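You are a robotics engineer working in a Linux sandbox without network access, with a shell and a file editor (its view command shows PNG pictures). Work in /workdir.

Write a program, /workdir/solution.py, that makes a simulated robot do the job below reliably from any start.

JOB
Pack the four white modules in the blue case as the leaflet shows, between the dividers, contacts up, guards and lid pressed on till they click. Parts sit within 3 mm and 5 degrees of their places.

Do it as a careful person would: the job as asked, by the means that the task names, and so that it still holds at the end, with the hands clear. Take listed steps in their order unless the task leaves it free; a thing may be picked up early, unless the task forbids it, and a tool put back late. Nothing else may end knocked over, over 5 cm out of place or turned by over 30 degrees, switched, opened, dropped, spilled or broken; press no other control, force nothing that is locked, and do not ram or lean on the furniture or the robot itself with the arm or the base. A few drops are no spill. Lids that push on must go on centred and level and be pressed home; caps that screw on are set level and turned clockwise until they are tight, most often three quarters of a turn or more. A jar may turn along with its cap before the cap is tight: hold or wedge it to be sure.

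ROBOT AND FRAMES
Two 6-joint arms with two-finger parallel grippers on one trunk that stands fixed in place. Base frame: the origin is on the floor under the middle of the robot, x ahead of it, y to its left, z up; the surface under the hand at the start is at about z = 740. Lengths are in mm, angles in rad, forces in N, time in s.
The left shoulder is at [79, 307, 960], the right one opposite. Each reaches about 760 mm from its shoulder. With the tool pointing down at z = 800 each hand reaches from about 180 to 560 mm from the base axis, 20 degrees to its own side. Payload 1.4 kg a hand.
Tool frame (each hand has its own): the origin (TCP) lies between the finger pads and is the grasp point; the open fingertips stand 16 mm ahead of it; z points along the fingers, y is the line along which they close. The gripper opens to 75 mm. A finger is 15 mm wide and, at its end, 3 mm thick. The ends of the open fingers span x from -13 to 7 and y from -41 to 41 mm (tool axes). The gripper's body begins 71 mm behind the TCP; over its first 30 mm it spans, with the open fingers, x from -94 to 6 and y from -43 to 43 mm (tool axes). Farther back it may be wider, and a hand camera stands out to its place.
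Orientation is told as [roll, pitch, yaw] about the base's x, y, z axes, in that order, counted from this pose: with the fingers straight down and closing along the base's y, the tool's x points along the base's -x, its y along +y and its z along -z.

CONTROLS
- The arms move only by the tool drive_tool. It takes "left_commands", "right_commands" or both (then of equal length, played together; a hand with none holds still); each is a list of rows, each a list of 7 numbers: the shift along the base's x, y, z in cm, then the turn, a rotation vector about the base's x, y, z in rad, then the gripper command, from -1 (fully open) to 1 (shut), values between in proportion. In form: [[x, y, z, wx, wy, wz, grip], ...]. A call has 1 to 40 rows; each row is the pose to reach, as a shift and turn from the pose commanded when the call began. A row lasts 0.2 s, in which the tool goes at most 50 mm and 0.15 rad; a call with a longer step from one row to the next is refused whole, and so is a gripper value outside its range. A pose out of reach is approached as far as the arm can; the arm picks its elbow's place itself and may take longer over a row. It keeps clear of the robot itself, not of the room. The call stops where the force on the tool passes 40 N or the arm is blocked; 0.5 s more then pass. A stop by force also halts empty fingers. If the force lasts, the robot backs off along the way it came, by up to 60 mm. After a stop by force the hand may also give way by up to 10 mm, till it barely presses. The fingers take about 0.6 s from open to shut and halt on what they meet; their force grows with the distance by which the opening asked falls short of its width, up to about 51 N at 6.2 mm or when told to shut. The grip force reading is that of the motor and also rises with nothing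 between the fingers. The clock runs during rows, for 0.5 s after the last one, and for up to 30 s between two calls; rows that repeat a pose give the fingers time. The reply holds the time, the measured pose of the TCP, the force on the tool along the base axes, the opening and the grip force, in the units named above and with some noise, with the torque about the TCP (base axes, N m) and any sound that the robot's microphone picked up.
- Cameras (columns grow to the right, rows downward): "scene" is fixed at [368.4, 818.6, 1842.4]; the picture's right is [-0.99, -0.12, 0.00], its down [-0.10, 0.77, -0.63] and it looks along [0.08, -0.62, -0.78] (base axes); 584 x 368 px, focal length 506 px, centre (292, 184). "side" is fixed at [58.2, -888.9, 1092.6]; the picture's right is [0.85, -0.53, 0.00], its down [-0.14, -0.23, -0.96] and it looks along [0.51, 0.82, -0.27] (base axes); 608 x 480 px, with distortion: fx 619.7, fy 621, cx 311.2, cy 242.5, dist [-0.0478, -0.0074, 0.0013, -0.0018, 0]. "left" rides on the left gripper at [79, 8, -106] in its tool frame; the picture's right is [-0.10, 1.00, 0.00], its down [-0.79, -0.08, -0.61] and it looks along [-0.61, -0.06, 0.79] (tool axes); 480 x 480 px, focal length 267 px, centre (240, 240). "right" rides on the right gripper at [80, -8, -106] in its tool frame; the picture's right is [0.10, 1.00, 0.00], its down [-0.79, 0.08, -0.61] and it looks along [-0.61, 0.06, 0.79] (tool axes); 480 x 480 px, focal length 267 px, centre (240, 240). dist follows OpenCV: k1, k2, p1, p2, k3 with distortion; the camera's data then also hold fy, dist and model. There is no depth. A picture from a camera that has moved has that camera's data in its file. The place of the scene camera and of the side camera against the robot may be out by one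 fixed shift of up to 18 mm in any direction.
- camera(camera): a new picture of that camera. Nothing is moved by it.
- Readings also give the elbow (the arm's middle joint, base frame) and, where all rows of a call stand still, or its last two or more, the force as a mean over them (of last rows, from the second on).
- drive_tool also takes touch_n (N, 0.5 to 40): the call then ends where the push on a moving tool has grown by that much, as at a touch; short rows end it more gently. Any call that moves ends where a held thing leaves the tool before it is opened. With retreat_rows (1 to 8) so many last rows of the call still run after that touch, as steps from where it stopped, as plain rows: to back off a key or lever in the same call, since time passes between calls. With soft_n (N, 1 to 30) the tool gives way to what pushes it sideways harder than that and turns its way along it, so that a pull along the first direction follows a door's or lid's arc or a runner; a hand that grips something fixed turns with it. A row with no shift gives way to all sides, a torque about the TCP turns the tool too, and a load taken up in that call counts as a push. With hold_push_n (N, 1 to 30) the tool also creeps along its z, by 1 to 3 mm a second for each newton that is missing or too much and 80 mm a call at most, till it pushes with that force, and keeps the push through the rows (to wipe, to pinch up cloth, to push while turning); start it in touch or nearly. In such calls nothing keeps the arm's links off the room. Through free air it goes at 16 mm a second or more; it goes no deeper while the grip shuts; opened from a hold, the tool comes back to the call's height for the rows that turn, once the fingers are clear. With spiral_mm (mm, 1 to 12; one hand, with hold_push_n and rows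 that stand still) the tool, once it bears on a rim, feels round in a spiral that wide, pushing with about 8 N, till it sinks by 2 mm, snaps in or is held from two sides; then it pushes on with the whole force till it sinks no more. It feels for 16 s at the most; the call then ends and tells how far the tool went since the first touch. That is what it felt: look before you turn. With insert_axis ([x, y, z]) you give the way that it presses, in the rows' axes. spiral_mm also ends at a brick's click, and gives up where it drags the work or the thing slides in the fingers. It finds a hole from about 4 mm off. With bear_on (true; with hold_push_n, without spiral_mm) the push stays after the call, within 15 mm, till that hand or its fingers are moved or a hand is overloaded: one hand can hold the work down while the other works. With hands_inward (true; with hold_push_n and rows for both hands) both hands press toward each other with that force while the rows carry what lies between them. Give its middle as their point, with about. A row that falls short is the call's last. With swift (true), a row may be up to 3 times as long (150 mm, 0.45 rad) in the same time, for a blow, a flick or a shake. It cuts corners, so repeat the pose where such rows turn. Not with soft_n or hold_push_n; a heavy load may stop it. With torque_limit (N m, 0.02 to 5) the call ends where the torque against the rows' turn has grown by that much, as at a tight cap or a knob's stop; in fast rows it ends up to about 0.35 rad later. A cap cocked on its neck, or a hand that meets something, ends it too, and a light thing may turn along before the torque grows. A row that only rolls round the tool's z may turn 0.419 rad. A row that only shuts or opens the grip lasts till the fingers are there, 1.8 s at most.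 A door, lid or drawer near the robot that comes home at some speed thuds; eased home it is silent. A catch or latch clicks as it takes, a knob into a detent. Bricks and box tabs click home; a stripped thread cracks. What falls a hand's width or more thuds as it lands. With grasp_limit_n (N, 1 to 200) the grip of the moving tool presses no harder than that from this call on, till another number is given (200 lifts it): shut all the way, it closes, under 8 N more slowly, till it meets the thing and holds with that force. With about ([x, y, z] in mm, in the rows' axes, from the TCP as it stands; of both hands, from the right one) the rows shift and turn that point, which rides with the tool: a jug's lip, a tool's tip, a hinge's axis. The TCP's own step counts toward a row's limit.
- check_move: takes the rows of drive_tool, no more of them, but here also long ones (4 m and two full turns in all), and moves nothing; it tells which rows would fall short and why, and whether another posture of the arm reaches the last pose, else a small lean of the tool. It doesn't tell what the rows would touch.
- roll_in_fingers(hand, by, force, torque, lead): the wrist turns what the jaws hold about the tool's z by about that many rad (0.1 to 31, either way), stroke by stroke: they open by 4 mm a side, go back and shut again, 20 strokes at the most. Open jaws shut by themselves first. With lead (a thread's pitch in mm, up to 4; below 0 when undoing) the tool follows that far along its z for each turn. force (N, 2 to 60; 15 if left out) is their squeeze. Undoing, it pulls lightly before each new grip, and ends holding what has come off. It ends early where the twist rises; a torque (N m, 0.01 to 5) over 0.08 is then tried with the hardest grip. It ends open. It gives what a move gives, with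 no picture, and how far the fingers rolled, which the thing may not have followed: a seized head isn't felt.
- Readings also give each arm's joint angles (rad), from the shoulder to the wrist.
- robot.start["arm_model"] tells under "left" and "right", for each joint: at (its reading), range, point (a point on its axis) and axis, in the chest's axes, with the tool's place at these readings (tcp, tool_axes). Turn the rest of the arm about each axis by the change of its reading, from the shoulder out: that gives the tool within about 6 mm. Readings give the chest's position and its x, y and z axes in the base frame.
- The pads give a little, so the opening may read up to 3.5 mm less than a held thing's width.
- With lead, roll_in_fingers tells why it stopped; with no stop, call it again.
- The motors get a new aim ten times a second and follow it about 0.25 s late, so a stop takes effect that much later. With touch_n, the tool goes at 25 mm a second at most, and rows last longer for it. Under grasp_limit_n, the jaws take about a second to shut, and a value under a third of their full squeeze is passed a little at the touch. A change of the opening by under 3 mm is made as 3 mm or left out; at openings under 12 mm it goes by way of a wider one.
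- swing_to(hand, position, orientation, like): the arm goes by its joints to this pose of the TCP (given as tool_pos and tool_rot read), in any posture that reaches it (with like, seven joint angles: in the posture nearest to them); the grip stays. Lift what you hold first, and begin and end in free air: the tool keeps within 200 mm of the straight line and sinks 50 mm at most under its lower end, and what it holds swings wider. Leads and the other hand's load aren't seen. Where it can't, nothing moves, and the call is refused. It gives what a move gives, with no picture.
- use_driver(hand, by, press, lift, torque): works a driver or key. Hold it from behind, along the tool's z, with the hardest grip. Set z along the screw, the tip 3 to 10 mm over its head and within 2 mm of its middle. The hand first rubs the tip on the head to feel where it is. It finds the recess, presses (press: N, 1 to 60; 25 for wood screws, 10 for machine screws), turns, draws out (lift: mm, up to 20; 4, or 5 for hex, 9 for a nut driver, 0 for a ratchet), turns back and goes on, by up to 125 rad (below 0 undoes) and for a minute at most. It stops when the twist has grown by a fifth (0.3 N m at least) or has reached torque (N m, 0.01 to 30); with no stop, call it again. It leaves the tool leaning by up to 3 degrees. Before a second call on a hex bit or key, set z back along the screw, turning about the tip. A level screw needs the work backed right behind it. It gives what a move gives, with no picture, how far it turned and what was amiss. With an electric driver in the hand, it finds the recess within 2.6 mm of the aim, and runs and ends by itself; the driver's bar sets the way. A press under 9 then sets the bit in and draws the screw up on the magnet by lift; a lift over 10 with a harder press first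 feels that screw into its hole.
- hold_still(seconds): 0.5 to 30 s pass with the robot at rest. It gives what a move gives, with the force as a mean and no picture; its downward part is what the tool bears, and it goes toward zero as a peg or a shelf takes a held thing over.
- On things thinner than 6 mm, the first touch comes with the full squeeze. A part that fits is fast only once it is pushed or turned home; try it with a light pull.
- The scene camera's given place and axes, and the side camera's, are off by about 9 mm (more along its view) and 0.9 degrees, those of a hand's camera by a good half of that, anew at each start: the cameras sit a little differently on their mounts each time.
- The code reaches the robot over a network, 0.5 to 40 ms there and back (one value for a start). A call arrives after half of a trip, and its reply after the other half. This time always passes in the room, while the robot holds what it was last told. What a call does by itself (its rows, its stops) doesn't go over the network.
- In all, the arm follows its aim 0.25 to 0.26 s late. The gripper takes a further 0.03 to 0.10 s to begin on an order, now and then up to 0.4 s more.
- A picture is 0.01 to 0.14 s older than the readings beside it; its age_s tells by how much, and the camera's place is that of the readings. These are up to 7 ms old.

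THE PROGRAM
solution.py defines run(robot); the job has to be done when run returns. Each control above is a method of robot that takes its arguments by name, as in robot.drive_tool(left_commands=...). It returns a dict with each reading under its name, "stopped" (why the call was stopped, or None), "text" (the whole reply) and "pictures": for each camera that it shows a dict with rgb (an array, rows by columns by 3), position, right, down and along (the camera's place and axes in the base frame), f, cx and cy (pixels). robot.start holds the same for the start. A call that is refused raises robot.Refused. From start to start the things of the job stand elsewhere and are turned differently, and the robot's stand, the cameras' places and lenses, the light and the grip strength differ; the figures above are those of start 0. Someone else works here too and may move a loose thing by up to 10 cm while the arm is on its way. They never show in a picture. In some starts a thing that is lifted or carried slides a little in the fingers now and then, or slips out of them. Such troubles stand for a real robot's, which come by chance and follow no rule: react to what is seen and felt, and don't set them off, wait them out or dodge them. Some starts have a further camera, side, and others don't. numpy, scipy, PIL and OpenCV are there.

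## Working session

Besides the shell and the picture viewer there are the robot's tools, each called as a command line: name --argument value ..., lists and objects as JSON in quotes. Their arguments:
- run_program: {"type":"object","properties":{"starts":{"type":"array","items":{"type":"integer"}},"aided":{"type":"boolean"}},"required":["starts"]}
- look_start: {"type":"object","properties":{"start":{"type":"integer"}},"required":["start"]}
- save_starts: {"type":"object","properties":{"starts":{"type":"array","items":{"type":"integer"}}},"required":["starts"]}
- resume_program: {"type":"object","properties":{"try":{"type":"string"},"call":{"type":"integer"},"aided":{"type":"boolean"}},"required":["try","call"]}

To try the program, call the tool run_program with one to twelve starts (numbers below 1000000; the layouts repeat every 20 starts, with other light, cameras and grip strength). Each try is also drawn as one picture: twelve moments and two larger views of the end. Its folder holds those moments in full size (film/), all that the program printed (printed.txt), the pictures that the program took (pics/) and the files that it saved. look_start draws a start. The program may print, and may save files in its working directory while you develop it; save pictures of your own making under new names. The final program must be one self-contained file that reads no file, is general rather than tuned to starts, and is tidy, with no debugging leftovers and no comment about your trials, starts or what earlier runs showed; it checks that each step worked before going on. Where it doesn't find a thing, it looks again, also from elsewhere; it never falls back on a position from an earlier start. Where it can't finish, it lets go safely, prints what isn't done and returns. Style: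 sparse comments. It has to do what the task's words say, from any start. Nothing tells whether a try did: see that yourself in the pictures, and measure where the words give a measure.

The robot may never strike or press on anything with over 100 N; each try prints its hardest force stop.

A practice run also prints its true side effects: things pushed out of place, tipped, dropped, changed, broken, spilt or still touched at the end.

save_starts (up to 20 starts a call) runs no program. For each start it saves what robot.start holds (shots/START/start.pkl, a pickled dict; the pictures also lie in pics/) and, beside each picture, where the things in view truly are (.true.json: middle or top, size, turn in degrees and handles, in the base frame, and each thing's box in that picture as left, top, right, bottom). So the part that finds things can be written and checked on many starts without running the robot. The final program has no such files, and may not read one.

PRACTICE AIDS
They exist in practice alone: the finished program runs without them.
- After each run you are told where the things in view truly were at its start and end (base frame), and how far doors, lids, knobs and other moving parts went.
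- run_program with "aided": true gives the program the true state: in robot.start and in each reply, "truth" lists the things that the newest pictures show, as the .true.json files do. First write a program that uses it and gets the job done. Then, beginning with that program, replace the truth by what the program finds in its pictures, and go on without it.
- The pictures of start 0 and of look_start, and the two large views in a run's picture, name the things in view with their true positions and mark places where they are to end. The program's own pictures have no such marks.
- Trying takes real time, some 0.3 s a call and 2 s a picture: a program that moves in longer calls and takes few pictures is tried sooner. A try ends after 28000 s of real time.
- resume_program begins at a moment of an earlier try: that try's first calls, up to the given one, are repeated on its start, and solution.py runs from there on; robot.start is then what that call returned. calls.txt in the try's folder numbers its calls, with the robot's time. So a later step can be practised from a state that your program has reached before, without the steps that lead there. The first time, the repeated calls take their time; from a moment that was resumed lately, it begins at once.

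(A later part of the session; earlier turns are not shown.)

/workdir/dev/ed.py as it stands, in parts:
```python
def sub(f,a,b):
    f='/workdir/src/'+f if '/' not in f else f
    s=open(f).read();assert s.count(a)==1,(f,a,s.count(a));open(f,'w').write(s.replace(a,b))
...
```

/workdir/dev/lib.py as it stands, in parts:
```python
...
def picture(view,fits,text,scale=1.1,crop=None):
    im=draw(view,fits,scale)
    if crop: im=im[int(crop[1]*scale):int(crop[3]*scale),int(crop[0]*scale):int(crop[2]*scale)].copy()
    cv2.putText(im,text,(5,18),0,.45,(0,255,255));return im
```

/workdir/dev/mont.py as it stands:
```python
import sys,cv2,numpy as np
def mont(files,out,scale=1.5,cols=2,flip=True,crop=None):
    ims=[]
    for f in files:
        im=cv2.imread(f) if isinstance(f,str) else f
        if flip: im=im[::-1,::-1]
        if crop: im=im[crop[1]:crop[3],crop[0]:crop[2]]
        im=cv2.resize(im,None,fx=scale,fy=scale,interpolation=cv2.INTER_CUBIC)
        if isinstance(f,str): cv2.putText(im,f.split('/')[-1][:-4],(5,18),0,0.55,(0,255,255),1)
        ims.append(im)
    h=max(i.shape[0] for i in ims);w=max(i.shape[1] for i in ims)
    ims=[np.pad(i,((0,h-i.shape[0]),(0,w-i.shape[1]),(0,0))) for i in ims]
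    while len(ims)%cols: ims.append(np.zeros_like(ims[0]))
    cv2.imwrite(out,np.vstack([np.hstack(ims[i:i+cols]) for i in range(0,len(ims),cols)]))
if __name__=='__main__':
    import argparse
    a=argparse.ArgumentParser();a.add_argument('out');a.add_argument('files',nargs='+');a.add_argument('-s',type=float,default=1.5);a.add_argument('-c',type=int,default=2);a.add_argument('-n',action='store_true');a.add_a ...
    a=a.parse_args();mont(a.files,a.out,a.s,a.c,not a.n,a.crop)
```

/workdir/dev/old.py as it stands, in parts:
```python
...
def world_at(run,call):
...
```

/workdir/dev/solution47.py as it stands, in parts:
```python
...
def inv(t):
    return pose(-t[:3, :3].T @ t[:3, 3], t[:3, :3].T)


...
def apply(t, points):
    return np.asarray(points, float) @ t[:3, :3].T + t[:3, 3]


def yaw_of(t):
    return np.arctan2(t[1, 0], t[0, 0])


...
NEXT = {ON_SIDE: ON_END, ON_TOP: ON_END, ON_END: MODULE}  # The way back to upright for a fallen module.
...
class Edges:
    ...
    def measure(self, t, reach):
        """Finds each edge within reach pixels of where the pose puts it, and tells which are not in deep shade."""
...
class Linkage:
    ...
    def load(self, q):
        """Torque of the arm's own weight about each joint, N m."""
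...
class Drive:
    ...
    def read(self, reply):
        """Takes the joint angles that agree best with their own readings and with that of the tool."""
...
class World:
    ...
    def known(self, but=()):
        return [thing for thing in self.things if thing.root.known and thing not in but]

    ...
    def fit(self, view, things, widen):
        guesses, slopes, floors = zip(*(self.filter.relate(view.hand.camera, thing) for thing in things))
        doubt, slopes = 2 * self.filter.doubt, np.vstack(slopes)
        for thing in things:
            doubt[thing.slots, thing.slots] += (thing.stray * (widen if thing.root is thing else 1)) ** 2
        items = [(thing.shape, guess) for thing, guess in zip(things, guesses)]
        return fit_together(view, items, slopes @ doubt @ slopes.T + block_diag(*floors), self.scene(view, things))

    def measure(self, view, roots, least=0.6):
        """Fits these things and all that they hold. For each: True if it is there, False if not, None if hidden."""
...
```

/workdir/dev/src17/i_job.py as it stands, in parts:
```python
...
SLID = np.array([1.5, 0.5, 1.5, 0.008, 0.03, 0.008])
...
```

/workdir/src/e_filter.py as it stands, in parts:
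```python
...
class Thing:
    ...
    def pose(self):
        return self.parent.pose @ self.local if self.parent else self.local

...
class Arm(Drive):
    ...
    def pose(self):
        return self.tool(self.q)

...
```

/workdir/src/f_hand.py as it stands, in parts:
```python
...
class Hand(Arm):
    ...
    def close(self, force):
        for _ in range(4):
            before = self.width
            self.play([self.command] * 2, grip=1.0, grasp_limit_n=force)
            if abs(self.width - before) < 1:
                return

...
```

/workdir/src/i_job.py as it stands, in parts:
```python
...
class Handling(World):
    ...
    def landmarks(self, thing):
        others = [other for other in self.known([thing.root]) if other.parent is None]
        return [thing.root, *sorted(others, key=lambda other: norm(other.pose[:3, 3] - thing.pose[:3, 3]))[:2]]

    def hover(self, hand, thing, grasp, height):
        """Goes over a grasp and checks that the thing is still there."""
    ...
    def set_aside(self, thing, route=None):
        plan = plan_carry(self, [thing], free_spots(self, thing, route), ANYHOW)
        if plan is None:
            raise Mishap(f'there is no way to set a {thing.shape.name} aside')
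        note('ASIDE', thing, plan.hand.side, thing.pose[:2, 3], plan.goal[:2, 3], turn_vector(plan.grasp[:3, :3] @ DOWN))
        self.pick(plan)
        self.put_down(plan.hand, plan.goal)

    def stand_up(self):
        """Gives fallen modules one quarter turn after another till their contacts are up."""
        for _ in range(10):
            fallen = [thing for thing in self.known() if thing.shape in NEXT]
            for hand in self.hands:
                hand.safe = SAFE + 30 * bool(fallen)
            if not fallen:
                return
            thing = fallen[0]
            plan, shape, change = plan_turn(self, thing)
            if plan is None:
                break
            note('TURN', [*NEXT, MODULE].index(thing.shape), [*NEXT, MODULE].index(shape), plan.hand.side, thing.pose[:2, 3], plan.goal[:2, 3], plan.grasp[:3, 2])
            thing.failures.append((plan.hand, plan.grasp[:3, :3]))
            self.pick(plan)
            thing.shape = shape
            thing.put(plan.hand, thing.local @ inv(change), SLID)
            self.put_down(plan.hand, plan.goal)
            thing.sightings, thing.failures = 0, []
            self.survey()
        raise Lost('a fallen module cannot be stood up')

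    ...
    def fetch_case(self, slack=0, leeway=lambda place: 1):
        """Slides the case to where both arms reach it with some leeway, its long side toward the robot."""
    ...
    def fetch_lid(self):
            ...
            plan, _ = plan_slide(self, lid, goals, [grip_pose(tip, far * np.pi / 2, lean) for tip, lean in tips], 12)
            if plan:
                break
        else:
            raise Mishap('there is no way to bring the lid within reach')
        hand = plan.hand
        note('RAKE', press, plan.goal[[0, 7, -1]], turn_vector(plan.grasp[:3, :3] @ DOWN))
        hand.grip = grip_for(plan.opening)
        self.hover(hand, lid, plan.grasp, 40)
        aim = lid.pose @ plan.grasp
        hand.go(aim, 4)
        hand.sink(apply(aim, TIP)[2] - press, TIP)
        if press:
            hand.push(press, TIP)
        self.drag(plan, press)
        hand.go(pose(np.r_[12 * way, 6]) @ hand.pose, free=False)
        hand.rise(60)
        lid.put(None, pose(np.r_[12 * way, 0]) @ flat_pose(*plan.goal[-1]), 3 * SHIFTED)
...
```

run_program --starts '[280,281,282,283,284,285,286,287,288,289,290,291]'

```text
start 280: the program ran to its end; ended at 1104 s after 744 calls; force stops 0; side effects: none; picture: runs/055_start280/film.png
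truly, at the start (base frame, mm): transit case middle [572.0, -127.0, 764.0], turned -23.0 degrees; long divider middle [595.0, 180.0, 771.0], turned -90.0 degrees; long divider middle [640.0, 180.0, 771.0], turned -90.0 degrees; cross divider middle [550.0, 180.0, 771.0], turned -90.0 degrees; white module middle [418.0, -283.0, 772.0], turned 10.0 degrees; white module middle [461.0, -351.0, 772.0], turned -2.0 degrees; white module middle [453.0, -411.0, 772.0], turned -12.0 degrees; white module middle [453.0, -525.0, 772.0], turned 14.0 degrees; contact guard middle [510.0, 27.0, 746.0], turned 35.0 degrees; contact guard middle [407.0, 44.0, 746.0], turned 127.0 degrees; contact guard middle [370.0, 199.0, 746.0], turned -29.0 degrees; contact guard middle [401.0, 320.0, 746.0], turned 12.0 degrees; case lid middle [612.0, -422.0, 773.0], turned -97.0 degrees
truly, at the end (base frame, mm): transit case middle [396.0, 3.0, 764.0], turned -87.0 degrees; long divider middle [382.0, 3.0, 767.0], turned 93.0 degrees; long divider middle [410.0, 4.0, 767.0], turned 93.0 degrees; cross divider middle [396.0, 4.0, 767.0], turned -177.0 degrees; white module middle [425.0, 54.0, 776.0], turned 93.0 degrees; white module middle [360.0, 52.0, 776.0], turned 92.0 degrees; white module middle [364.0, -47.0, 776.0], turned 93.0 degrees; white module middle [431.0, -44.0, 776.0], turned 93.0 degrees; contact guard middle [360.0, 52.0, 805.0], turned -88.0 degrees; contact guard middle [425.0, 54.0, 805.0], turned 93.0 degrees; contact guard middle [431.0, -44.0, 805.0], turned -87.0 degrees; contact guard middle [364.0, -47.0, 805.0], turned -87.0 degrees; case lid middle [396.0, 3.0, 812.0], turned -87.0 degrees
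The case is packed and its lid has clicked.

start 281: the program ran to its end; ended at 1158 s after 800 calls; force stops 0; side effects: none; picture: runs/055_start281/film.png
truly, at the start (base frame, mm): transit case middle [585.0, -105.0, 764.0], turned -152.0 degrees; long divider middle [595.0, 180.0, 771.0], turned -90.0 degrees; long divider middle [640.0, 180.0, 771.0], turned -90.0 degrees; cross divider middle [550.0, 180.0, 771.0], turned -90.0 degrees; white module middle [389.0, -211.0, 772.0], turned 7.0 degrees; white module middle [439.0, -289.0, 772.0], turned 3.0 degrees; white module middle [417.0, -394.0, 772.0], turned -6.0 degrees; white module middle [445.0, -466.0, 772.0], turned 26.0 degrees; contact guard middle [384.0, -20.0, 746.0], turned -27.0 degrees; contact guard middle [373.0, 119.0, 746.0], turned -115.0 degrees; contact guard middle [454.0, 205.0, 746.0], turned 10.0 degrees; contact guard middle [355.0, 236.0, 746.0], turned -11.0 degrees; case lid middle [602.0, -377.0, 773.0], turned -93.0 degrees
truly, at the end (base frame, mm): transit case middle [379.0, -13.0, 764.0], turned -93.0 degrees; long divider middle [393.0, -13.0, 767.0], turned 87.0 degrees; long divider middle [365.0, -11.0, 767.0], turned 88.0 degrees; cross divider middle [379.0, -12.0, 767.0], turned 178.0 degrees; white module middle [344.0, -60.0, 776.0], turned 87.0 degrees; white module middle [413.0, 36.0, 776.0], turned 87.0 degrees; white module middle [348.0, 38.0, 776.0], turned 87.0 degrees; white module middle [411.0, -62.0, 776.0], turned 88.0 degrees; contact guard middle [344.0, -60.0, 805.0], turned -93.0 degrees; contact guard middle [413.0, 36.0, 805.0], turned 87.0 degrees; contact guard middle [411.0, -62.0, 805.0], turned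 -93.0 degrees; contact guard middle [348.0, 38.0, 805.0], turned -93.0 degrees; case lid middle [379.0, -13.0, 812.0], turned -93.0 degrees
The case is packed and its lid has clicked.

start 282: the program ran to its end; ended at 1167 s after 813 calls; force stops 0; side effects: none; picture: runs/055_start282/film.png
truly, at the start (base frame, mm): transit case middle [594.0, -58.0, 764.0], turned -102.0 degrees; long divider middle [595.0, 230.0, 771.0], turned -90.0 degrees; long divider middle [640.0, 230.0, 771.0], turned -90.0 degrees; cross divider middle [550.0, 230.0, 771.0], turned -90.0 degrees; white module middle [392.0, -204.0, 772.0], turned 10.0 degrees; white module middle [483.0, -273.0, 772.0], turned 7.0 degrees; white module middle [483.0, -360.0, 772.0], turned -168.0 degrees; white module middle [373.0, -436.0, 772.0], turned -1.0 degrees; contact guard middle [466.0, 48.0, 746.0], turned 1.0 degrees; contact guard middle [368.0, 85.0, 746.0], turned 7.0 degrees; contact guard middle [431.0, 217.0, 746.0], turned -20.0 degrees; contact guard middle [419.0, 302.0, 746.0], turned 19.0 degrees; case lid middle [625.0, -330.0, 773.0], turned -92.0 degrees
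truly, at the end (base frame, mm): transit case middle [376.0, -11.0, 764.0], turned -91.0 degrees; long divider middle [390.0, -11.0, 767.0], turned 89.0 degrees; long divider middle [362.0, -10.0, 767.0], turned 89.0 degrees; cross divider middle [376.0, -10.0, 767.0], turned 179.0 degrees; white module middle [343.0, 40.0, 776.0], turned 89.0 degrees; white module middle [343.0, -58.0, 776.0], turned 89.0 degrees; white module middle [409.0, 38.0, 776.0], turned -91.0 degrees; white module middle [407.0, -60.0, 776.0], turned 89.0 degrees; contact guard middle [407.0, -60.0, 805.0], turned -91.0 degrees; contact guard middle [343.0, 40.0, 805.0], turned -91.0 degrees; contact guard middle [409.0, 38.0, 805.0], turned -91.0 degrees; contact guard middle [343.0, -58.0, 805.0], turned -91.0 degrees; case lid middle [376.0, -11.0, 812.0], turned -91.0 degrees
The case is packed and its lid has clicked.

start 283: the program ran to its end; ended at 521 s after 320 calls; force stops 0; side effects: none; picture: runs/055_start283/film.png
truly, at the start (base frame, mm): transit case middle [505.0, -176.0, 764.0], turned 91.0 degrees; long divider middle [545.0, 130.0, 771.0], turned -90.0 degrees; long divider middle [590.0, 130.0, 771.0], turned -90.0 degrees; cross divider middle [500.0, 130.0, 771.0], turned -90.0 degrees; white module middle [368.0, -222.0, 772.0], turned 9.0 degrees; white module middle [336.0, -285.0, 772.0], turned -2.0 degrees; white module middle [368.0, -369.0, 772.0], turned 14.0 degrees; white module middle [352.0, -542.0, 772.0], turned 8.0 degrees; contact guard middle [380.0, 12.0, 746.0], turned 135.0 degrees; contact guard middle [351.0, 114.0, 746.0], turned 8.0 degrees; contact guard middle [435.0, 167.0, 746.0], turned 160.0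 degrees; contact guard middle [508.0, 287.0, 746.0], turned 35.0 degrees; case lid middle [573.0, -468.0, 773.0], turned -106.0 degrees
truly, at the end (base frame, mm): transit case middle [348.0, -16.0, 764.0], turned 89.0 degrees; long divider middle [333.0, -15.0, 767.0], turned 89.0 degrees; long divider middle [362.0, -16.0, 767.0], turned 89.0 degrees; cross divider middle [348.0, -15.0, 767.0], turned -2.0 degrees; white module middle [289.0, -693.0, 772.0], turned -59.0 degrees; white module middle [335.0, -281.0, 772.0], turned 2.0 degrees; white module middle [363.0, -333.0, 756.0], turned 11.0 degrees; white module middle [352.0, -542.0, 772.0], turned 8.0 degrees; contact guard middle [314.0, 203.0, 746.0], turned 158.0 degrees; contact guard middle [376.0, 299.0, 746.0], turned 0.0 degrees; contact guard middle [435.0, 167.0, 746.0], turned 160.0 degrees; contact guard middle [508.0, 287.0, 746.0], turned 35.0 degrees; case lid middle [573.0, -468.0, 773.0], turned -106.0 degrees
Stopped: a fallen module cannot be stood up. Not packed: 4 x module, 4 x guard, 1 x lid

start 284: the program ran to its end; ended at 1090 s after 689 calls; force stops 0; side effects: none; picture: runs/055_start284/film.png
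truly, at the start (base frame, mm): transit case middle [572.0, -44.0, 764.0], turned -10.0 degrees; long divider middle [595.0, 230.0, 771.0], turned -90.0 degrees; long divider middle [640.0, 230.0, 771.0], turned -90.0 degrees; cross divider middle [550.0, 230.0, 771.0], turned -90.0 degrees; white module middle [492.0, -210.0, 772.0], turned 36.0 degrees; white module middle [465.0, -291.0, 772.0], turned -2.0 degrees; white module middle [483.0, -342.0, 772.0], turned 4.0 degrees; white module middle [537.0, -478.0, 772.0], turned -19.0 degrees; contact guard middle [387.0, 67.0, 746.0], turned 3.0 degrees; contact guard middle [402.0, 205.0, 746.0], turned -6.0 degrees; contact guard middle [404.0, 274.0, 746.0], turned 21.0 degrees; contact guard middle [385.0, 348.0, 746.0], turned -28.0 degrees; case lid middle [612.0, -278.0, 773.0], turned -90.0 degrees
truly, at the end (base frame, mm): transit case middle [378.0, -12.0, 764.0], turned -88.0 degrees; long divider middle [363.0, -12.0, 767.0], turned 92.0 degrees; long divider middle [391.0, -11.0, 767.0], turned 92.0 degrees; cross divider middle [377.0, -12.0, 767.0], turned 1.0 degrees; white module middle [412.0, -60.0, 776.0], turned 91.0 degrees; white module middle [408.0, 38.0, 776.0], turned 91.0 degrees; white module middle [343.0, 38.0, 776.0], turned 91.0 degrees; white module middle [346.0, -62.0, 776.0], turned 91.0 degrees; contact guard middle [408.0, 38.0, 805.0], turned -89.0 degrees; contact guard middle [346.0, -62.0, 805.0], turned -89.0 degrees; contact guard middle [343.0, 38.0, 805.0], turned -89.0 degrees; contact guard middle [412.0, -60.0, 805.0], turned -89.0 degrees; case lid middle [378.0, -12.0, 812.0], turned -88.0 degrees
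The case is packed and its lid has clicked.

start 285: the program ran to its end; ended at 1141 s after 796 calls; force stops 0; side effects: none; picture: runs/055_start285/film.png
truly, at the start (base frame, mm): transit case middle [573.0, -143.0, 764.0], turned 50.0 degrees; long divider middle [595.0, 130.0, 771.0], turned -90.0 degrees; long divider middle [640.0, 130.0, 771.0], turned -90.0 degrees; cross divider middle [550.0, 130.0, 771.0], turned -90.0 degrees; white module middle [392.0, -251.0, 772.0], turned 9.0 degrees; white module middle [441.0, -363.0, 772.0], turned -22.0 degrees; white module middle [465.0, -458.0, 772.0], turned 17.0 degrees; white module middle [494.0, -569.0, 772.0], turned 11.0 degrees; contact guard middle [361.0, -108.0, 746.0], turned -1.0 degrees; contact guard middle [536.0, 31.0, 746.0], turned -8.0 degrees; contact guard middle [363.0, 141.0, 746.0], turned 21.0 degrees; contact guard middle [445.0, 167.0, 746.0], turned -46.0 degrees; case lid middle [604.0, -395.0, 773.0], turned -91.0 degrees
truly, at the end (base frame, mm): transit case middle [378.0, -42.0, 764.0], turned 89.0 degrees; long divider middle [392.0, -41.0, 767.0], turned 89.0 degrees; long divider middle [364.0, -42.0, 767.0], turned 89.0 degrees; cross divider middle [378.0, -41.0, 767.0], turned -180.0 degrees; white module middle [344.0, -90.0, 776.0], turned 90.0 degrees; white module middle [346.0, 9.0, 776.0], turned 89.0 degrees; white module middle [411.0, 9.0, 776.0], turned 89.0 degrees; white module middle [409.0, -90.0, 776.0], turned 90.0 degrees; contact guard middle [346.0, 9.0, 805.0], turned 89.0 degrees; contact guard middle [409.0, -90.0, 805.0], turned -91.0 degrees; contact guard middle [411.0, 9.0, 805.0], turned -91.0 degrees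; contact guard middle [344.0, -90.0, 805.0], turned -90.0 degrees; case lid middle [378.0, -42.0, 812.0], turned -91.0 degrees
The case is packed and its lid has clicked.

start 286: the program ran to its end; ended at 1153 s after 781 calls; force stops 0; side effects: none; picture: runs/055_start286/film.png
truly, at the start (base frame, mm): transit case middle [385.0, -256.0, 764.0], turned 179.0 degrees; long divider middle [495.0, 80.0, 771.0], turned -90.0 degrees; long divider middle [540.0, 80.0, 771.0], turned -90.0 degrees; cross divider middle [450.0, 80.0, 771.0], turned -90.0 degrees; white module middle [289.0, -359.0, 772.0], turned -16.0 degrees; white module middle [288.0, -445.0, 772.0], turned 5.0 degrees; white module middle [401.0, -502.0, 772.0], turned -37.0 degrees; white module middle [328.0, -600.0, 772.0], turned -18.0 degrees; contact guard middle [504.0, -96.0, 746.0], turned -7.0 degrees; contact guard middle [405.0, -61.0, 746.0], turned 156.0 degrees; contact guard middle [307.0, 88.0, 746.0], turned 0.0 degrees; contact guard middle [289.0, 177.0, 746.0], turned 91.0 degrees; case lid middle [607.0, -472.0, 773.0], turned -118.0 degrees
truly, at the end (base frame, mm): transit case middle [336.0, -22.0, 764.0], turned 99.0 degrees; long divider middle [322.0, -24.0, 767.0], turned -81.0 degrees; long divider middle [350.0, -20.0, 767.0], turned 99.0 degrees; cross divider middle [336.0, -21.0, 767.0], turned 9.0 degrees; white module middle [360.0, 32.0, 776.0], turned 99.0 degrees; white module middle [296.0, 22.0, 776.0], turned 99.0 degrees; white module middle [311.0, -74.0, 776.0], turned 99.0 degrees; white module middle [376.0, -64.0, 776.0], turned 99.0 degrees; contact guard middle [296.0, 22.0, 805.0], turned 99.0 degrees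; contact guard middle [376.0, -64.0, 805.0], turned -81.0 degrees; contact guard middle [360.0, 32.0, 805.0], turned -81.0 degrees; contact guard middle [311.0, -74.0, 805.0], turned 99.0 degrees; case lid middle [336.0, -22.0, 812.0], turned -81.0 degrees
The case is packed and its lid has clicked.

start 287: the program ran to its end; ended at 1154 s after 776 calls; force stops 0; side effects: none; picture: runs/055_start287/film.png
truly, at the start (base frame, mm): transit case middle [507.0, -145.0, 764.0], turned -104.0 degrees; long divider middle [545.0, 130.0, 771.0], turned -90.0 degrees; long divider middle [590.0, 130.0, 771.0], turned -90.0 degrees; cross divider middle [500.0, 130.0, 771.0], turned -90.0 degrees; white module middle [328.0, -226.0, 772.0], turned 23.0 degrees; white module middle [352.0, -351.0, 772.0], turned -10.0 degrees; white module middle [356.0, -440.0, 772.0], turned 10.0 degrees; white module middle [453.0, -554.0, 772.0], turned 39.0 degrees; contact guard middle [359.0, -70.0, 746.0], turned -9.0 degrees; contact guard middle [379.0, 36.0, 746.0], turned 25.0 degrees; contact guard middle [427.0, 128.0, 746.0], turned 1.0 degrees; contact guard middle [432.0, 240.0, 746.0], turned 6.0 degrees; case lid middle [577.0, -452.0, 773.0], turned -91.0 degrees
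truly, at the end (base frame, mm): transit case middle [348.0, 7.0, 764.0], turned -89.0 degrees; long divider middle [362.0, 6.0, 767.0], turned 91.0 degrees; long divider middle [333.0, 6.0, 767.0], turned 91.0 degrees; cross divider middle [348.0, 5.0, 767.0], turned 1.0 degrees; white module middle [381.0, -43.0, 776.0], turned 91.0 degrees; white module middle [313.0, 56.0, 776.0], turned 91.0 degrees; white module middle [315.0, -45.0, 776.0], turned 91.0 degrees; white module middle [380.0, 55.0, 776.0], turned 92.0 degrees; contact guard middle [313.0, 56.0, 805.0], turned -89.0 degrees; contact guard middle [380.0, 55.0, 805.0], turned -89.0 degrees; contact guard middle [315.0, -45.0, 805.0], turned -89.0 degrees; contact guard middle [381.0, -43.0, 805.0], turned -89.0 degrees; case lid middle [348.0, 7.0, 812.0], turned -89.0 degrees
The case is packed and its lid has clicked.

start 288: the program ran to its end; ended at 1090 s after 721 calls; force stops 0; side effects: none; picture: runs/055_start288/film.png
truly, at the start (base frame, mm): transit case middle [571.0, -112.0, 764.0], turned -103.0 degrees; long divider middle [595.0, 180.0, 771.0], turned -90.0 degrees; long divider middle [640.0, 180.0, 771.0], turned -90.0 degrees; cross divider middle [550.0, 180.0, 771.0], turned -90.0 degrees; white module middle [404.0, -256.0, 772.0], turned -22.0 degrees; white module middle [405.0, -341.0, 772.0], turned -8.0 degrees; white module middle [445.0, -398.0, 772.0], turned 3.0 degrees; white module middle [414.0, -462.0, 772.0], turned -11.0 degrees; contact guard middle [437.0, -49.0, 746.0], turned 19.0 degrees; contact guard middle [380.0, 107.0, 746.0], turned -16.0 degrees; contact guard middle [429.0, 185.0, 746.0], turned -171.0 degrees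; contact guard middle [464.0, 284.0, 746.0], turned 28.0 degrees; case lid middle [612.0, -375.0, 773.0], turned -89.0 degrees
truly, at the end (base frame, mm): transit case middle [368.0, -13.0, 764.0], turned -92.0 degrees; long divider middle [382.0, -14.0, 767.0], turned 88.0 degrees; long divider middle [354.0, -13.0, 767.0], turned 88.0 degrees; cross divider middle [368.0, -13.0, 767.0], turned -2.0 degrees; white module middle [398.0, -64.0, 776.0], turned 88.0 degrees; white module middle [402.0, 35.0, 776.0], turned 88.0 degrees; white module middle [333.0, -62.0, 776.0], turned 88.0 degrees; white module middle [336.0, 39.0, 776.0], turned 88.0 degrees; contact guard middle [333.0, -62.0, 805.0], turned 88.0 degrees; contact guard middle [336.0, 39.0, 805.0], turned -92.0 degrees; contact guard middle [402.0, 35.0, 805.0], turned 88.0 degrees; contact guard middle [398.0, -64.0, 805.0], turned -92.0 degrees; case lid middle [368.0, -13.0, 812.0], turned 88.0 degrees
The case is packed and its lid has clicked.

start 289: the program ran to its end; ended at 1225 s after 822 calls; force stops 0; side effects: none; picture: runs/055_start289/film.png
truly, at the start (base frame, mm): transit case middle [439.0, -264.0, 764.0], turned 165.0 degrees; long divider middle [545.0, 30.0, 771.0], turned -90.0 degrees; long divider middle [590.0, 30.0, 771.0], turned -90.0 degrees; cross divider middle [500.0, 30.0, 771.0], turned -90.0 degrees; white module middle [403.0, -403.0, 772.0], turned 14.0 degrees; white module middle [349.0, -491.0, 772.0], turned 7.0 degrees; white module middle [475.0, -476.0, 772.0], turned -19.0 degrees; white module middle [478.0, -586.0, 772.0], turned -75.0 degrees; contact guard middle [484.0, -85.0, 746.0], turned -15.0 degrees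; contact guard middle [400.0, -133.0, 746.0], turned 37.0 degrees; contact guard middle [379.0, 29.0, 746.0], turned 21.0 degrees; contact guard middle [456.0, 142.0, 746.0], turned -10.0 degrees; case lid middle [658.0, -514.0, 773.0], turned -111.0 degrees
truly, at the end (base frame, mm): transit case middle [347.0, 2.0, 764.0], turned 85.0 degrees; long divider middle [333.0, 3.0, 767.0], turned -95.0 degrees; long divider middle [362.0, 1.0, 767.0], turned 85.0 degrees; cross divider middle [348.0, 1.0, 767.0], turned -4.0 degrees; white module middle [309.0, -46.0, 776.0], turned 85.0 degrees; white module middle [375.0, -52.0, 776.0], turned 85.0 degrees; white module middle [384.0, 49.0, 776.0], turned 85.0 degrees; white module middle [318.0, 54.0, 776.0], turned 85.0 degrees; contact guard middle [318.0, 54.0, 805.0], turned 85.0 degrees; contact guard middle [309.0, -46.0, 805.0], turned -95.0 degrees; contact guard middle [384.0, 49.0, 805.0], turned -95.0 degrees; case lid middle [347.0, 2.0, 812.0], turned -95.0 degrees
The case is packed and its lid has clicked.

start 290: the program ran to its end; ended at 1019 s after 694 calls; force stops 0; side effects: none; picture: runs/055_start290/film.png
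truly, at the start (base frame, mm): transit case middle [536.0, -47.0, 764.0], turned -90.0 degrees; long divider middle [545.0, 230.0, 771.0], turned -90.0 degrees; long divider middle [590.0, 230.0, 771.0], turned -90.0 degrees; cross divider middle [500.0, 230.0, 771.0], turned -90.0 degrees; white module middle [370.0, -209.0, 772.0], turned 18.0 degrees; white module middle [398.0, -298.0, 772.0], turned -8.0 degrees; white module middle [406.0, -369.0, 772.0], turned 9.0 degrees; white module middle [462.0, -471.0, 772.0], turned 13.0 degrees; contact guard middle [330.0, 61.0, 746.0], turned -3.0 degrees; contact guard middle [376.0, 148.0, 746.0], turned -28.0 degrees; contact guard middle [462.0, 130.0, 746.0], turned -22.0 degrees; contact guard middle [415.0, 294.0, 746.0], turned -46.0 degrees; case lid middle [560.0, -296.0, 773.0], turned -85.0 degrees
truly, at the end (base frame, mm): transit case middle [372.0, 8.0, 764.0], turned -89.0 degrees; long divider middle [386.0, 8.0, 767.0], turned -89.0 degrees; long divider middle [358.0, 8.0, 767.0], turned 91.0 degrees; cross divider middle [372.0, 8.0, 767.0], turned 1.0 degrees; white module middle [339.0, -43.0, 776.0], turned 91.0 degrees; white module middle [403.0, 57.0, 776.0], turned 91.0 degrees; white module middle [338.0, 58.0, 776.0], turned 91.0 degrees; white module middle [405.0, -40.0, 776.0], turned 91.0 degrees; contact guard middle [338.0, 58.0, 805.0], turned -89.0 degrees; contact guard middle [403.0, 57.0, 805.0], turned -89.0 degrees; contact guard middle [339.0, -43.0, 805.0], turned -89.0 degrees; contact guard middle [405.0, -40.0, 805.0], turned -89.0 degrees; case lid middle [372.0, 8.0, 812.0], turned 91.0 degrees
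The case is packed and its lid has clicked.

start 291: the program ran to its end; ended at 1233 s after 822 calls; force stops 0; side effects: none; picture: runs/055_start291/film.png
truly, at the start (base frame, mm): transit case middle [465.0, -310.0, 764.0], turned -88.0 degrees; long divider middle [495.0, -20.0, 771.0], turned -90.0 degrees; long divider middle [540.0, -20.0, 771.0], turned -90.0 degrees; cross divider middle [450.0, -20.0, 771.0], turned -90.0 degrees; white module middle [271.0, -339.0, 772.0], turned 32.0 degrees; white module middle [435.0, -534.0, 772.0], turned 10.0 degrees; white module middle [294.0, -576.0, 772.0], turned 7.0 degrees; white module middle [328.0, -657.0, 772.0], turned -13.0 degrees; contact guard middle [341.0, -176.0, 746.0], turned -3.0 degrees; contact guard middle [318.0, -105.0, 746.0], turned 19.0 degrees; contact guard middle [303.0, 21.0, 746.0], turned -8.0 degrees; contact guard middle [304.0, 98.0, 746.0], turned -20.0 degrees; case lid middle [615.0, -581.0, 773.0], turned -111.0 degrees
truly, at the end (base frame, mm): transit case middle [345.0, -27.0, 764.0], turned -91.0 degrees; long divider middle [331.0, -26.0, 767.0], turned -91.0 degrees; long divider middle [359.0, -27.0, 767.0], turned 88.0 degrees; cross divider middle [344.0, -26.0, 767.0], turned 178.0 degrees; white module middle [376.0, -76.0, 776.0], turned 88.0 degrees; white module middle [313.0, 24.0, 776.0], turned 88.0 degrees; white module middle [312.0, -74.0, 776.0], turned 89.0 degrees; white module middle [379.0, 23.0, 776.0], turned 88.0 degrees; contact guard middle [313.0, 24.0, 805.0], turned 89.0 degrees; contact guard middle [312.0, -74.0, 805.0], turned -91.0 degrees; contact guard middle [376.0, -76.0, 805.0], turned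 -92.0 degrees; contact guard middle [379.0, 23.0, 805.0], turned -92.0 degrees; case lid middle [345.0, -27.0, 812.0], turned -91.0 degrees
The case is packed and its lid has clicked.
```

```bash
cd /workdir && cp dev/solution47.py solution.py; for s in $(seq 280 291); do echo == $s $(grep -c "in False" runs/055_start$s/notes.txt) in-false; grep "MISHAP\|DROPPED\|STOPPED\|TURN\|SLIPPED\|RAKE\|reach\|pressed" runs/055_start$s/notes.txt | cut -c1-150; done; tail -22 runs/055_start283/notes.txt | cut -c1-160; cat > /tmp/t5.py <<'EOF'
exec(open('/workdir/dev/lib.py').read());exec(open('/workdir/dev/old.py').read())
st,L=load('048_start269')
for i in (936,937,1013,1014):
    n,k,e=L[i-1]
    tr=e.get('truth')
    print(i,n,k,[(t.get('middle') or t.get('top')) for t in tr if 'guard' in str(t.get('name',t))] if tr else None)
EOF
python3 /tmp/t5.py
```

```text
== 280 2 in-false
669 RAKE 0 [[ 592.19 -437.02    1.42] [ 540.29 -416.6     1.42] [ 488.39 -396.19    1.42]] [-0.47 -0.47 -1.52]
== 281 2 in-false
726 RAKE 0 [[ 611.89 -366.15    1.54] [ 551.92 -376.88    1.54] [ 491.95 -387.61    1.54]] [-0.47 -0.47 -1.52]
== 282 1 in-false
556 MISHAP the guard is not where it was
743 RAKE 0 [[ 622.17 -335.41    1.52] [ 562.24 -320.02    1.52] [ 502.31 -304.62    1.52]] [-0.47 -0.47 -1.52]
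== 283 0 in-false
60 MISHAP the guard is not where it was
309 STOPPED stopped in row 9 (right hand): the held thing left the tool; the commanded pose is now the measured one
309 MISHAP the right arm did not get to its aim
309 DROPPED module [ 376.13 -360.49  816.61]
316 MISHAP a fallen module cannot be stood up
== 284 0 in-false
621 RAKE 0 [[ 615.29 -275.24    1.58] [ 555.29 -263.08    1.58] [ 495.29 -250.91    1.58]] [-0.47 -0.47 -1.52]
== 285 2 in-false
513 pressed [ 0.77  0.51  2.71  4.57 -5.55 -3.15]
718 RAKE 0 [[ 602.14 -397.82    1.55] [ 542.16 -408.93    1.55] [ 482.18 -420.04    1.55]] [-0.47 -0.47 -1.52]
== 286 2 in-false
425 pressed [ 1.1  -0.8   0.95  6.32  5.33  2.  ]
696 RAKE 0 [[ 619.31 -462.67    1.1 ] [ 552.36 -441.37    1.1 ] [ 485.41 -420.07    1.1 ]] [-0.47 -0.47 -1.52]
== 287 3 in-false
85 MISHAP the guard is not where it was
== 288 0 in-false
586 MISHAP the guard is not where it was
637 RAKE 0 [[ 609.21 -362.45   -1.52] [ 549.27 -377.77   -1.52] [ 489.34 -393.09   -1.52]] [ 0.47 -0.47  1.52]
== 289 2 in-false
571 TEXT right hand out of reach, approached as far as the arm can: row 13 (row 13: the arm would meet the other arm; short by 12.0 mm and 0.052 rad)
571 MISHAP the right arm did not get to its aim
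716 RAKE 0 [[ 623.22 -545.67    1.16] [ 547.55 -500.31    1.16] [ 471.88 -454.94    1.16]] [-0.63 -0.63 -1.48]
720 MISHAP the lid is not where it was
724 RAKE 0 [[ 621.04 -545.57    1.16] [ 545.27 -500.44    1.16] [ 469.49 -455.32    1.16]] [-0.63 -0.63 -1.48]
== 290 0 in-false
== 291 2 in-false
750 RAKE 0 [[ 631.43 -560.91    1.25] [ 546.01 -520.05    1.25] [ 460.6  -479.18    1.25]] [-0.7  -0.7  -1.45]
257 hover [-1.04  1.71 63.44  8.08  3.9   2.79]
260 near [ 1.61 -1.01 49.05 -0.63 -6.31  1.33]
262 aligned [ 1.03 -0.44 46.24  3.24 -2.29  1.33] [0. 0.]
268 in True [-0.81  1.29 40.25 13.84  8.81  1.76]
271 near [ 0.31 -1.02 26.68 -6.5  -4.89 -1.96]
282 aligned [ 0.7  -1.13 26.05 -7.02 -6.66 -2.07] [-0.  0.]
287 in True [-0.39  1.32 18.57  5.64  2.85 -2.01]
291 down 0.00 [ 0.29  0.74  0.15  4.35  1.17 -2.2 ]
292 push 5 [-0.08  0.79 -0.16  6.36  0.43 -3.76]
292 pushed 0 [-0.08  0.79 -0.16  6.36  0.43 -3.76]
297 seated 0.94 [ 0.03  0.57  0.55 -5.33 -2.18 -2.53]
297 PACK module right [ 374.42 -360.13  740.09] [0. 0. 0.]
307 pick error [ 0.01 -0.23  0.23 -0.    0.    0.  ] 1.90
309 STOPPED stopped in row 9 (right hand): the held thing left the tool; the commanded pose is now the measured one
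309 MISHAP the right arm did not get to its aim
309 DROPPED module [ 376.13 -360.49  816.61]
314 stance 1 [ 368.08 -325.08] 102 102
314 stance 1 [705.65 -73.87] 24 62
314 stance 2 [ 347.24 -352.39] 41 110
314 contacts 64.10 0.7527725 0.73147637 0.75
316 MISHAP a fallen module cannot be stood up
320 real 641.36 cpu 53.46
936 camera {'camera': 'right'} [None, None, None, None]
937 camera {'camera': 'left'} [None, None, None, None]
1013 camera {'camera': 'right'} [None, None, None, None]
1014 camera {'camera': 'left'} [None, None, None, None]
```

View /workdir/runs/055_start283/film.png

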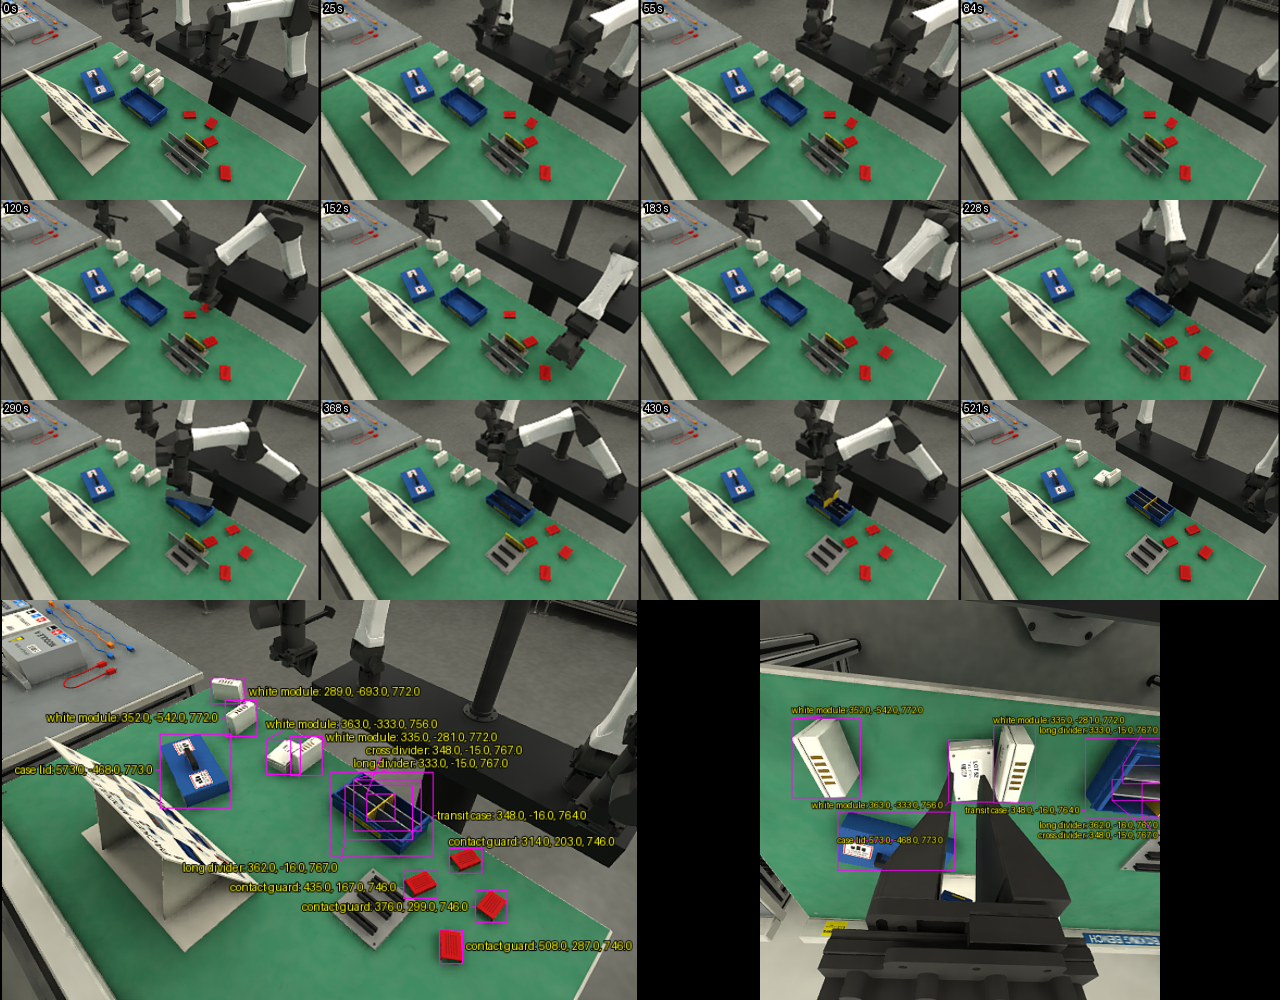

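```bash
cd /workdir && grep -A8 "^716 RAKE" runs/055_start289/notes.txt | cut -c1-150; cat > /tmp/t5.py <<'EOF'
exec(open('/workdir/dev/lib.py').read());exec(open('/workdir/dev/old.py').read())
def note(*a): pass
st,L=load('048_start269')
for i in (937,1014):
    n,k,e=L[i-1]
    print(i,[{a:b for a,b in t.items() if 'box' not in a and 'size' not in a} for t in e['truth'] if 'guard' in str(t)])
ims=[]
for c in (720,726):
    J,v=world_at('055_start289',c);print(v.call)
    V=J.measure(v,J.landmarks(J.lid));print([(k.shape.name,x,int(k.fit.hits),int(k.fit.expected)) for k,x in V.items()])
    ims.append(picture(v,[k.fit for k in V],str(v.call),1.5))
cv2.imwrite('/workdir/view/a.png',np.hstack(ims))
EOF
python3 /tmp/t5.py
```

```text
716 RAKE 0 [[ 623.22 -545.67    1.16] [ 547.55 -500.31    1.16] [ 471.88 -454.94    1.16]] [-0.63 -0.63 -1.48]
718   miss 718 r li179/274 
720 MISHAP the lid is not where it was
724 RAKE 0 [[ 621.04 -545.57    1.16] [ 545.27 -500.44    1.16] [ 469.49 -455.32    1.16]] [-0.63 -0.63 -1.48]
732 PACK lid right [ 490.79 -465.13  740.1 ] [0. 0. 0.]
741 pick error [ 0.67  0.61 -0.68 -0.   -0.   -0.  ] 1.23
742 watch [ 0.22 -0.43  2.19  0.97  1.01 -0.85]
745 hover [ 2.88  5.93 38.98  7.56 -1.79  7.76]
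755 near [  1.99  -1.75  37.77 -17.28  -8.86   4.96]
937 [{'name': 'contact guard', 'centre': [324.0, 55.0, 805.0], 'yaw': 84.0, 'tilt': 0, 'foot_top_z': [798.0, 811.0]}, {'name': 'contact guard', 'centre': [380.0, -50.0, 805.0], 'yaw': 85.0, 'tilt': 0, 'foot_top_z': [798.0, 811.0]}, {'name': 'contact guard', 'centre': [314.0, -44.0, 805.0], 'yaw': -96.0, 'tilt': 0, 'foot_top_z': [798.0, 811.0]}, {'name': 'contact guard', 'centre': [390.0, 49.0, 805.0], 'yaw': -96.0, 'tilt': 0, 'foot_top_z': [798.0, 811.0]}]
1014 [{'name': 'contact guard', 'centre': [324.0, 55.0, 805.0], 'yaw': 84.0, 'tilt': 0, 'foot_top_z': [798.0, 811.0]}, {'name': 'contact guard', 'centre': [380.0, -50.0, 805.0], 'yaw': 85.0, 'tilt': 0, 'foot_top_z': [798.0, 811.0]}, {'name': 'contact guard', 'centre': [314.0, -44.0, 805.0], 'yaw': -96.0, 'tilt': 0, 'foot_top_z': [798.0, 811.0]}, {'name': 'contact guard', 'centre': [390.0, 49.0, 805.0], 'yaw': -96.0, 'tilt': 0, 'foot_top_z': [798.0, 811.0]}]
720
[('lid', True, 173, 187), ('rack', None, 0, 0), ('case', None, 0, 0), ('cross divider', None, 0, 0), ('long divider', None, 0, 0), ('long divider', None, 0, 0), ('module', None, 0, 0), ('module', None, 0, 0), ('module', None, 0, 0), ('module', None, 0, 0), ('guard', None, 0, 0), ('guard', None, 0, 0), ('guard', None, 0, 0), ('guard', None, 0, 0)]
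726
[('lid', True, 220, 285), ('rack', None, 0, 0), ('case', None, 0, 0), ('cross divider', None, 0, 0), ('long divider', None, 0, 0), ('long divider', None, 0, 0), ('module', None, 0, 0), ('module', None, 0, 0), ('module', None, 0, 0), ('module', None, 0, 0), ('guard', None, 0, 0), ('guard', None, 0, 0), ('guard', None, 0, 0), ('guard', None, 0, 0)]
```

View /workdir/view/a.png

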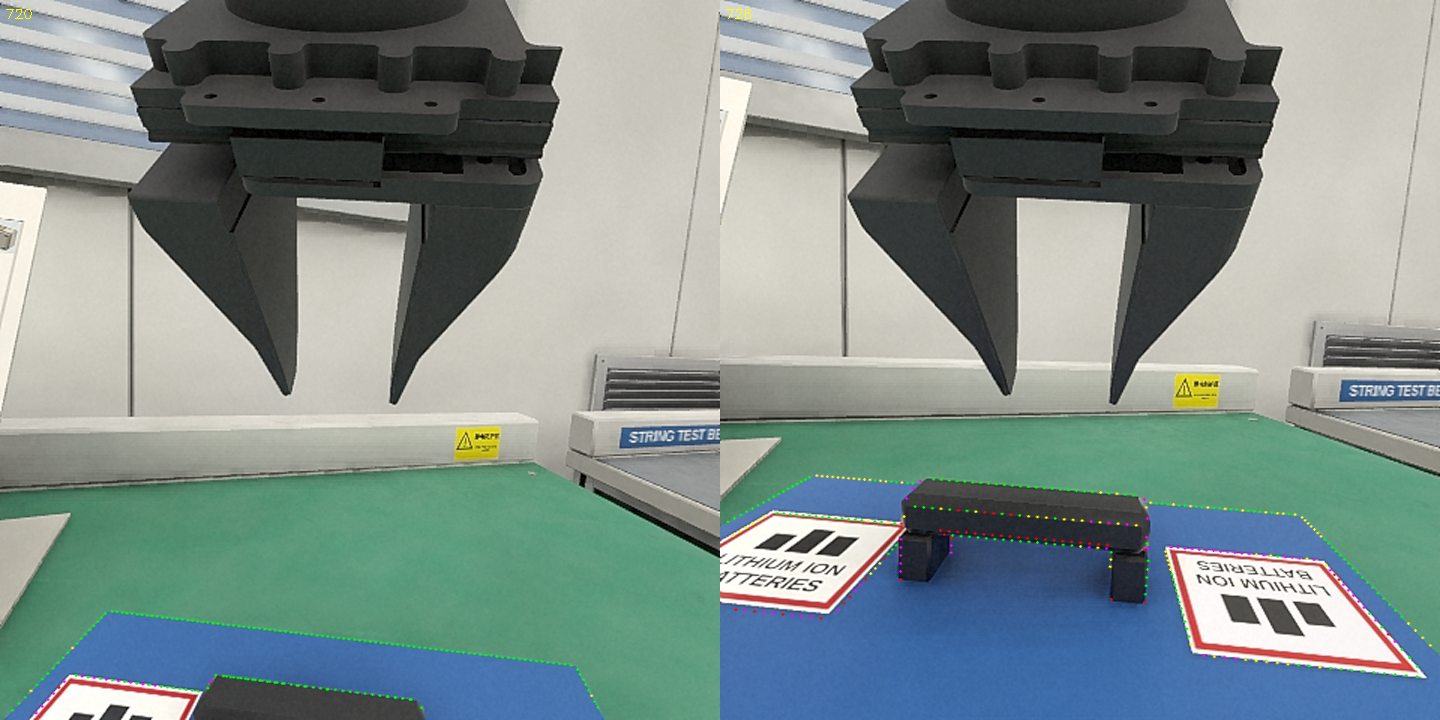

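```bash
cd /workdir && cat > /tmp/e.py <<'EOF'
exec(open('/workdir/dev/ed.py').read())
sub('i_job.py','''    def stand_up(self):
''','''    def clear_round(self, thing):
        """Moves the nearest neighbour away from a thing; False if none stands close."""
        def distance(other, place):
            return other.shape.distance(apply(inv(place) @ thing.pose, thing.shape.points)).min()

        others = [other for other in self.known([thing, self.rack, self.lid]) if other.parent is None]
        other = min(others, key=lambda other: distance(other, other.pose))
        if distance(other, other.pose) > 30:
            return False
        if other is self.case:
            self.fetch_case(leeway=lambda place: (distance(other, place) - 30) / 200)
        else:
            self.set_aside(other)
        return True

    def stand_up(self):
''')
sub('i_job.py','''            if plan is None:
                break
''','''            if plan is None:
                if self.clear_round(thing):
                    continue
                break
''')
sub('i_job.py','''        self.hover(hand, lid, plan.grasp, 40)
''','''        lid.failures.append((hand, plan.grasp[:3, :3]))
        self.hover(hand, lid, plan.grasp, 40)
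        lid.failures.pop()
''')
EOF
python3 /tmp/e.py; cat > /tmp/t6.py <<'EOF'
exec(open('/workdir/dev/lib.py').read());exec(open('/workdir/dev/old.py').read())
def note(*a): print(*a)
J,v=world_at('055_start283',320);J.ends=[-780,470];J.surveyed=True
print(v.call)
for t in J.things: print(t.shape.name,t.shape in NEXT,t.pose[:3,3],np.degrees(yaw_of(t.pose)).round(),t.known)
def pick(plan): print('  pick',plan.hand.side,plan.thing.pose[:3,3],plan.grasp[:3,2],plan.opening);J.cur=plan;plan.thing.put(plan.hand,inv(plan.grip),SLID)
def put(hand,goal): print('  put',goal[:3,3]);J.cur.thing.put(None,goal,SLID)
J.pick=pick;J.put_down=put;J.survey=lambda:None
t0=time.time();J.stand_up();print(time.time()-t0)
EOF
python3 /tmp/t6.py; cat dev/tip2.py
```

```text
316
case False [341.9  -6.5 740.6] -89.0 True
lid False [ 581.6 -453.4  740.1] 76.0 True
rack False [536.  145.8 740.8] -88.0 True
cross divider False [341.9  -6.  745.6] 0.0 True
long divider False [326.5  -6.2 746.1] 91.0 True
long divider False [356.6  -6.1 745.7] 91.0 True
module True [ 367.3 -324.8  740. ] 13.0 True
module False [ 363.1 -533.7  740. ] 10.0 True
module False [ 336.9 -273.   740. ] 4.0 True
module False [ 305.3 -688.5  740. ] -57.0 True
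guard False [360.1 310.  740. ] 2.0 True
guard False [301.6 210.5 740. ] -20.0 True
guard False [424.2 179.  739.4] -18.0 True
guard False [493.  301.6 739.4] 37.0 True
ASIDE <__main__.Thing object at 0x7f009f9045f0> right [ 336.9 -273. ] [ 425. -190.] [0. 0. 0.]
  pick right [ 336.9 -273.   740. ] [ 0.  0. -1.] 56.4
  put [ 425. -190.  740.]
TURN 0 2 right [ 367.3 -324.8] [ 365. -330.] [ 0.5  0.  -0.8]
  pick right [ 367.3 -324.8  740. ] [ 0.5  0.  -0.8] 75
  put [ 365. -330.  740.]
TURN 2 2 right [ 365. -330.] [ 405. -310.] [ 0.  0. -1.]
  pick right [ 365. -330.  740.] [ 0.  0. -1.] 56.4
  put [ 405. -310.  740.]
TURN 2 3 right [ 405. -310.] [ 365. -310.] [-0.6  0.  -0.8]
  pick right [ 405. -310.  740.] [-0.6  0.  -0.8] 75
  put [ 365. -310.  740.]
10.221539735794067
exec(open('/workdir/dev/tip.py').read().split("if __name__")[0])
src=open('/workdir/src/c_vision.py').read();src=src[src.index('class TipFit'):]
src=src.replace("        self.found = norm(miss)","        self.miss,self.px,self.shift=miss,found,untwist(inv(guess)@self.pose)\n        self.found = norm(miss)")
exec(src)
for run,side in (('031_start168','left'),('029_start149','left'),('029_start151','left'),('031_start176','right'),('031_start161','left'),('031_start160','left')):
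    J,h,V=views_of(run,side,7)
    for n in range(3,8):
        f=TipFit(V[:n],inv(h.camera.local),h.width)
        print(run,side,n,f.found,f'miss {norm(f.miss):.1f} {f.shift*np.repeat([1,1e3],3)}',np.array(f.px).ravel())
```

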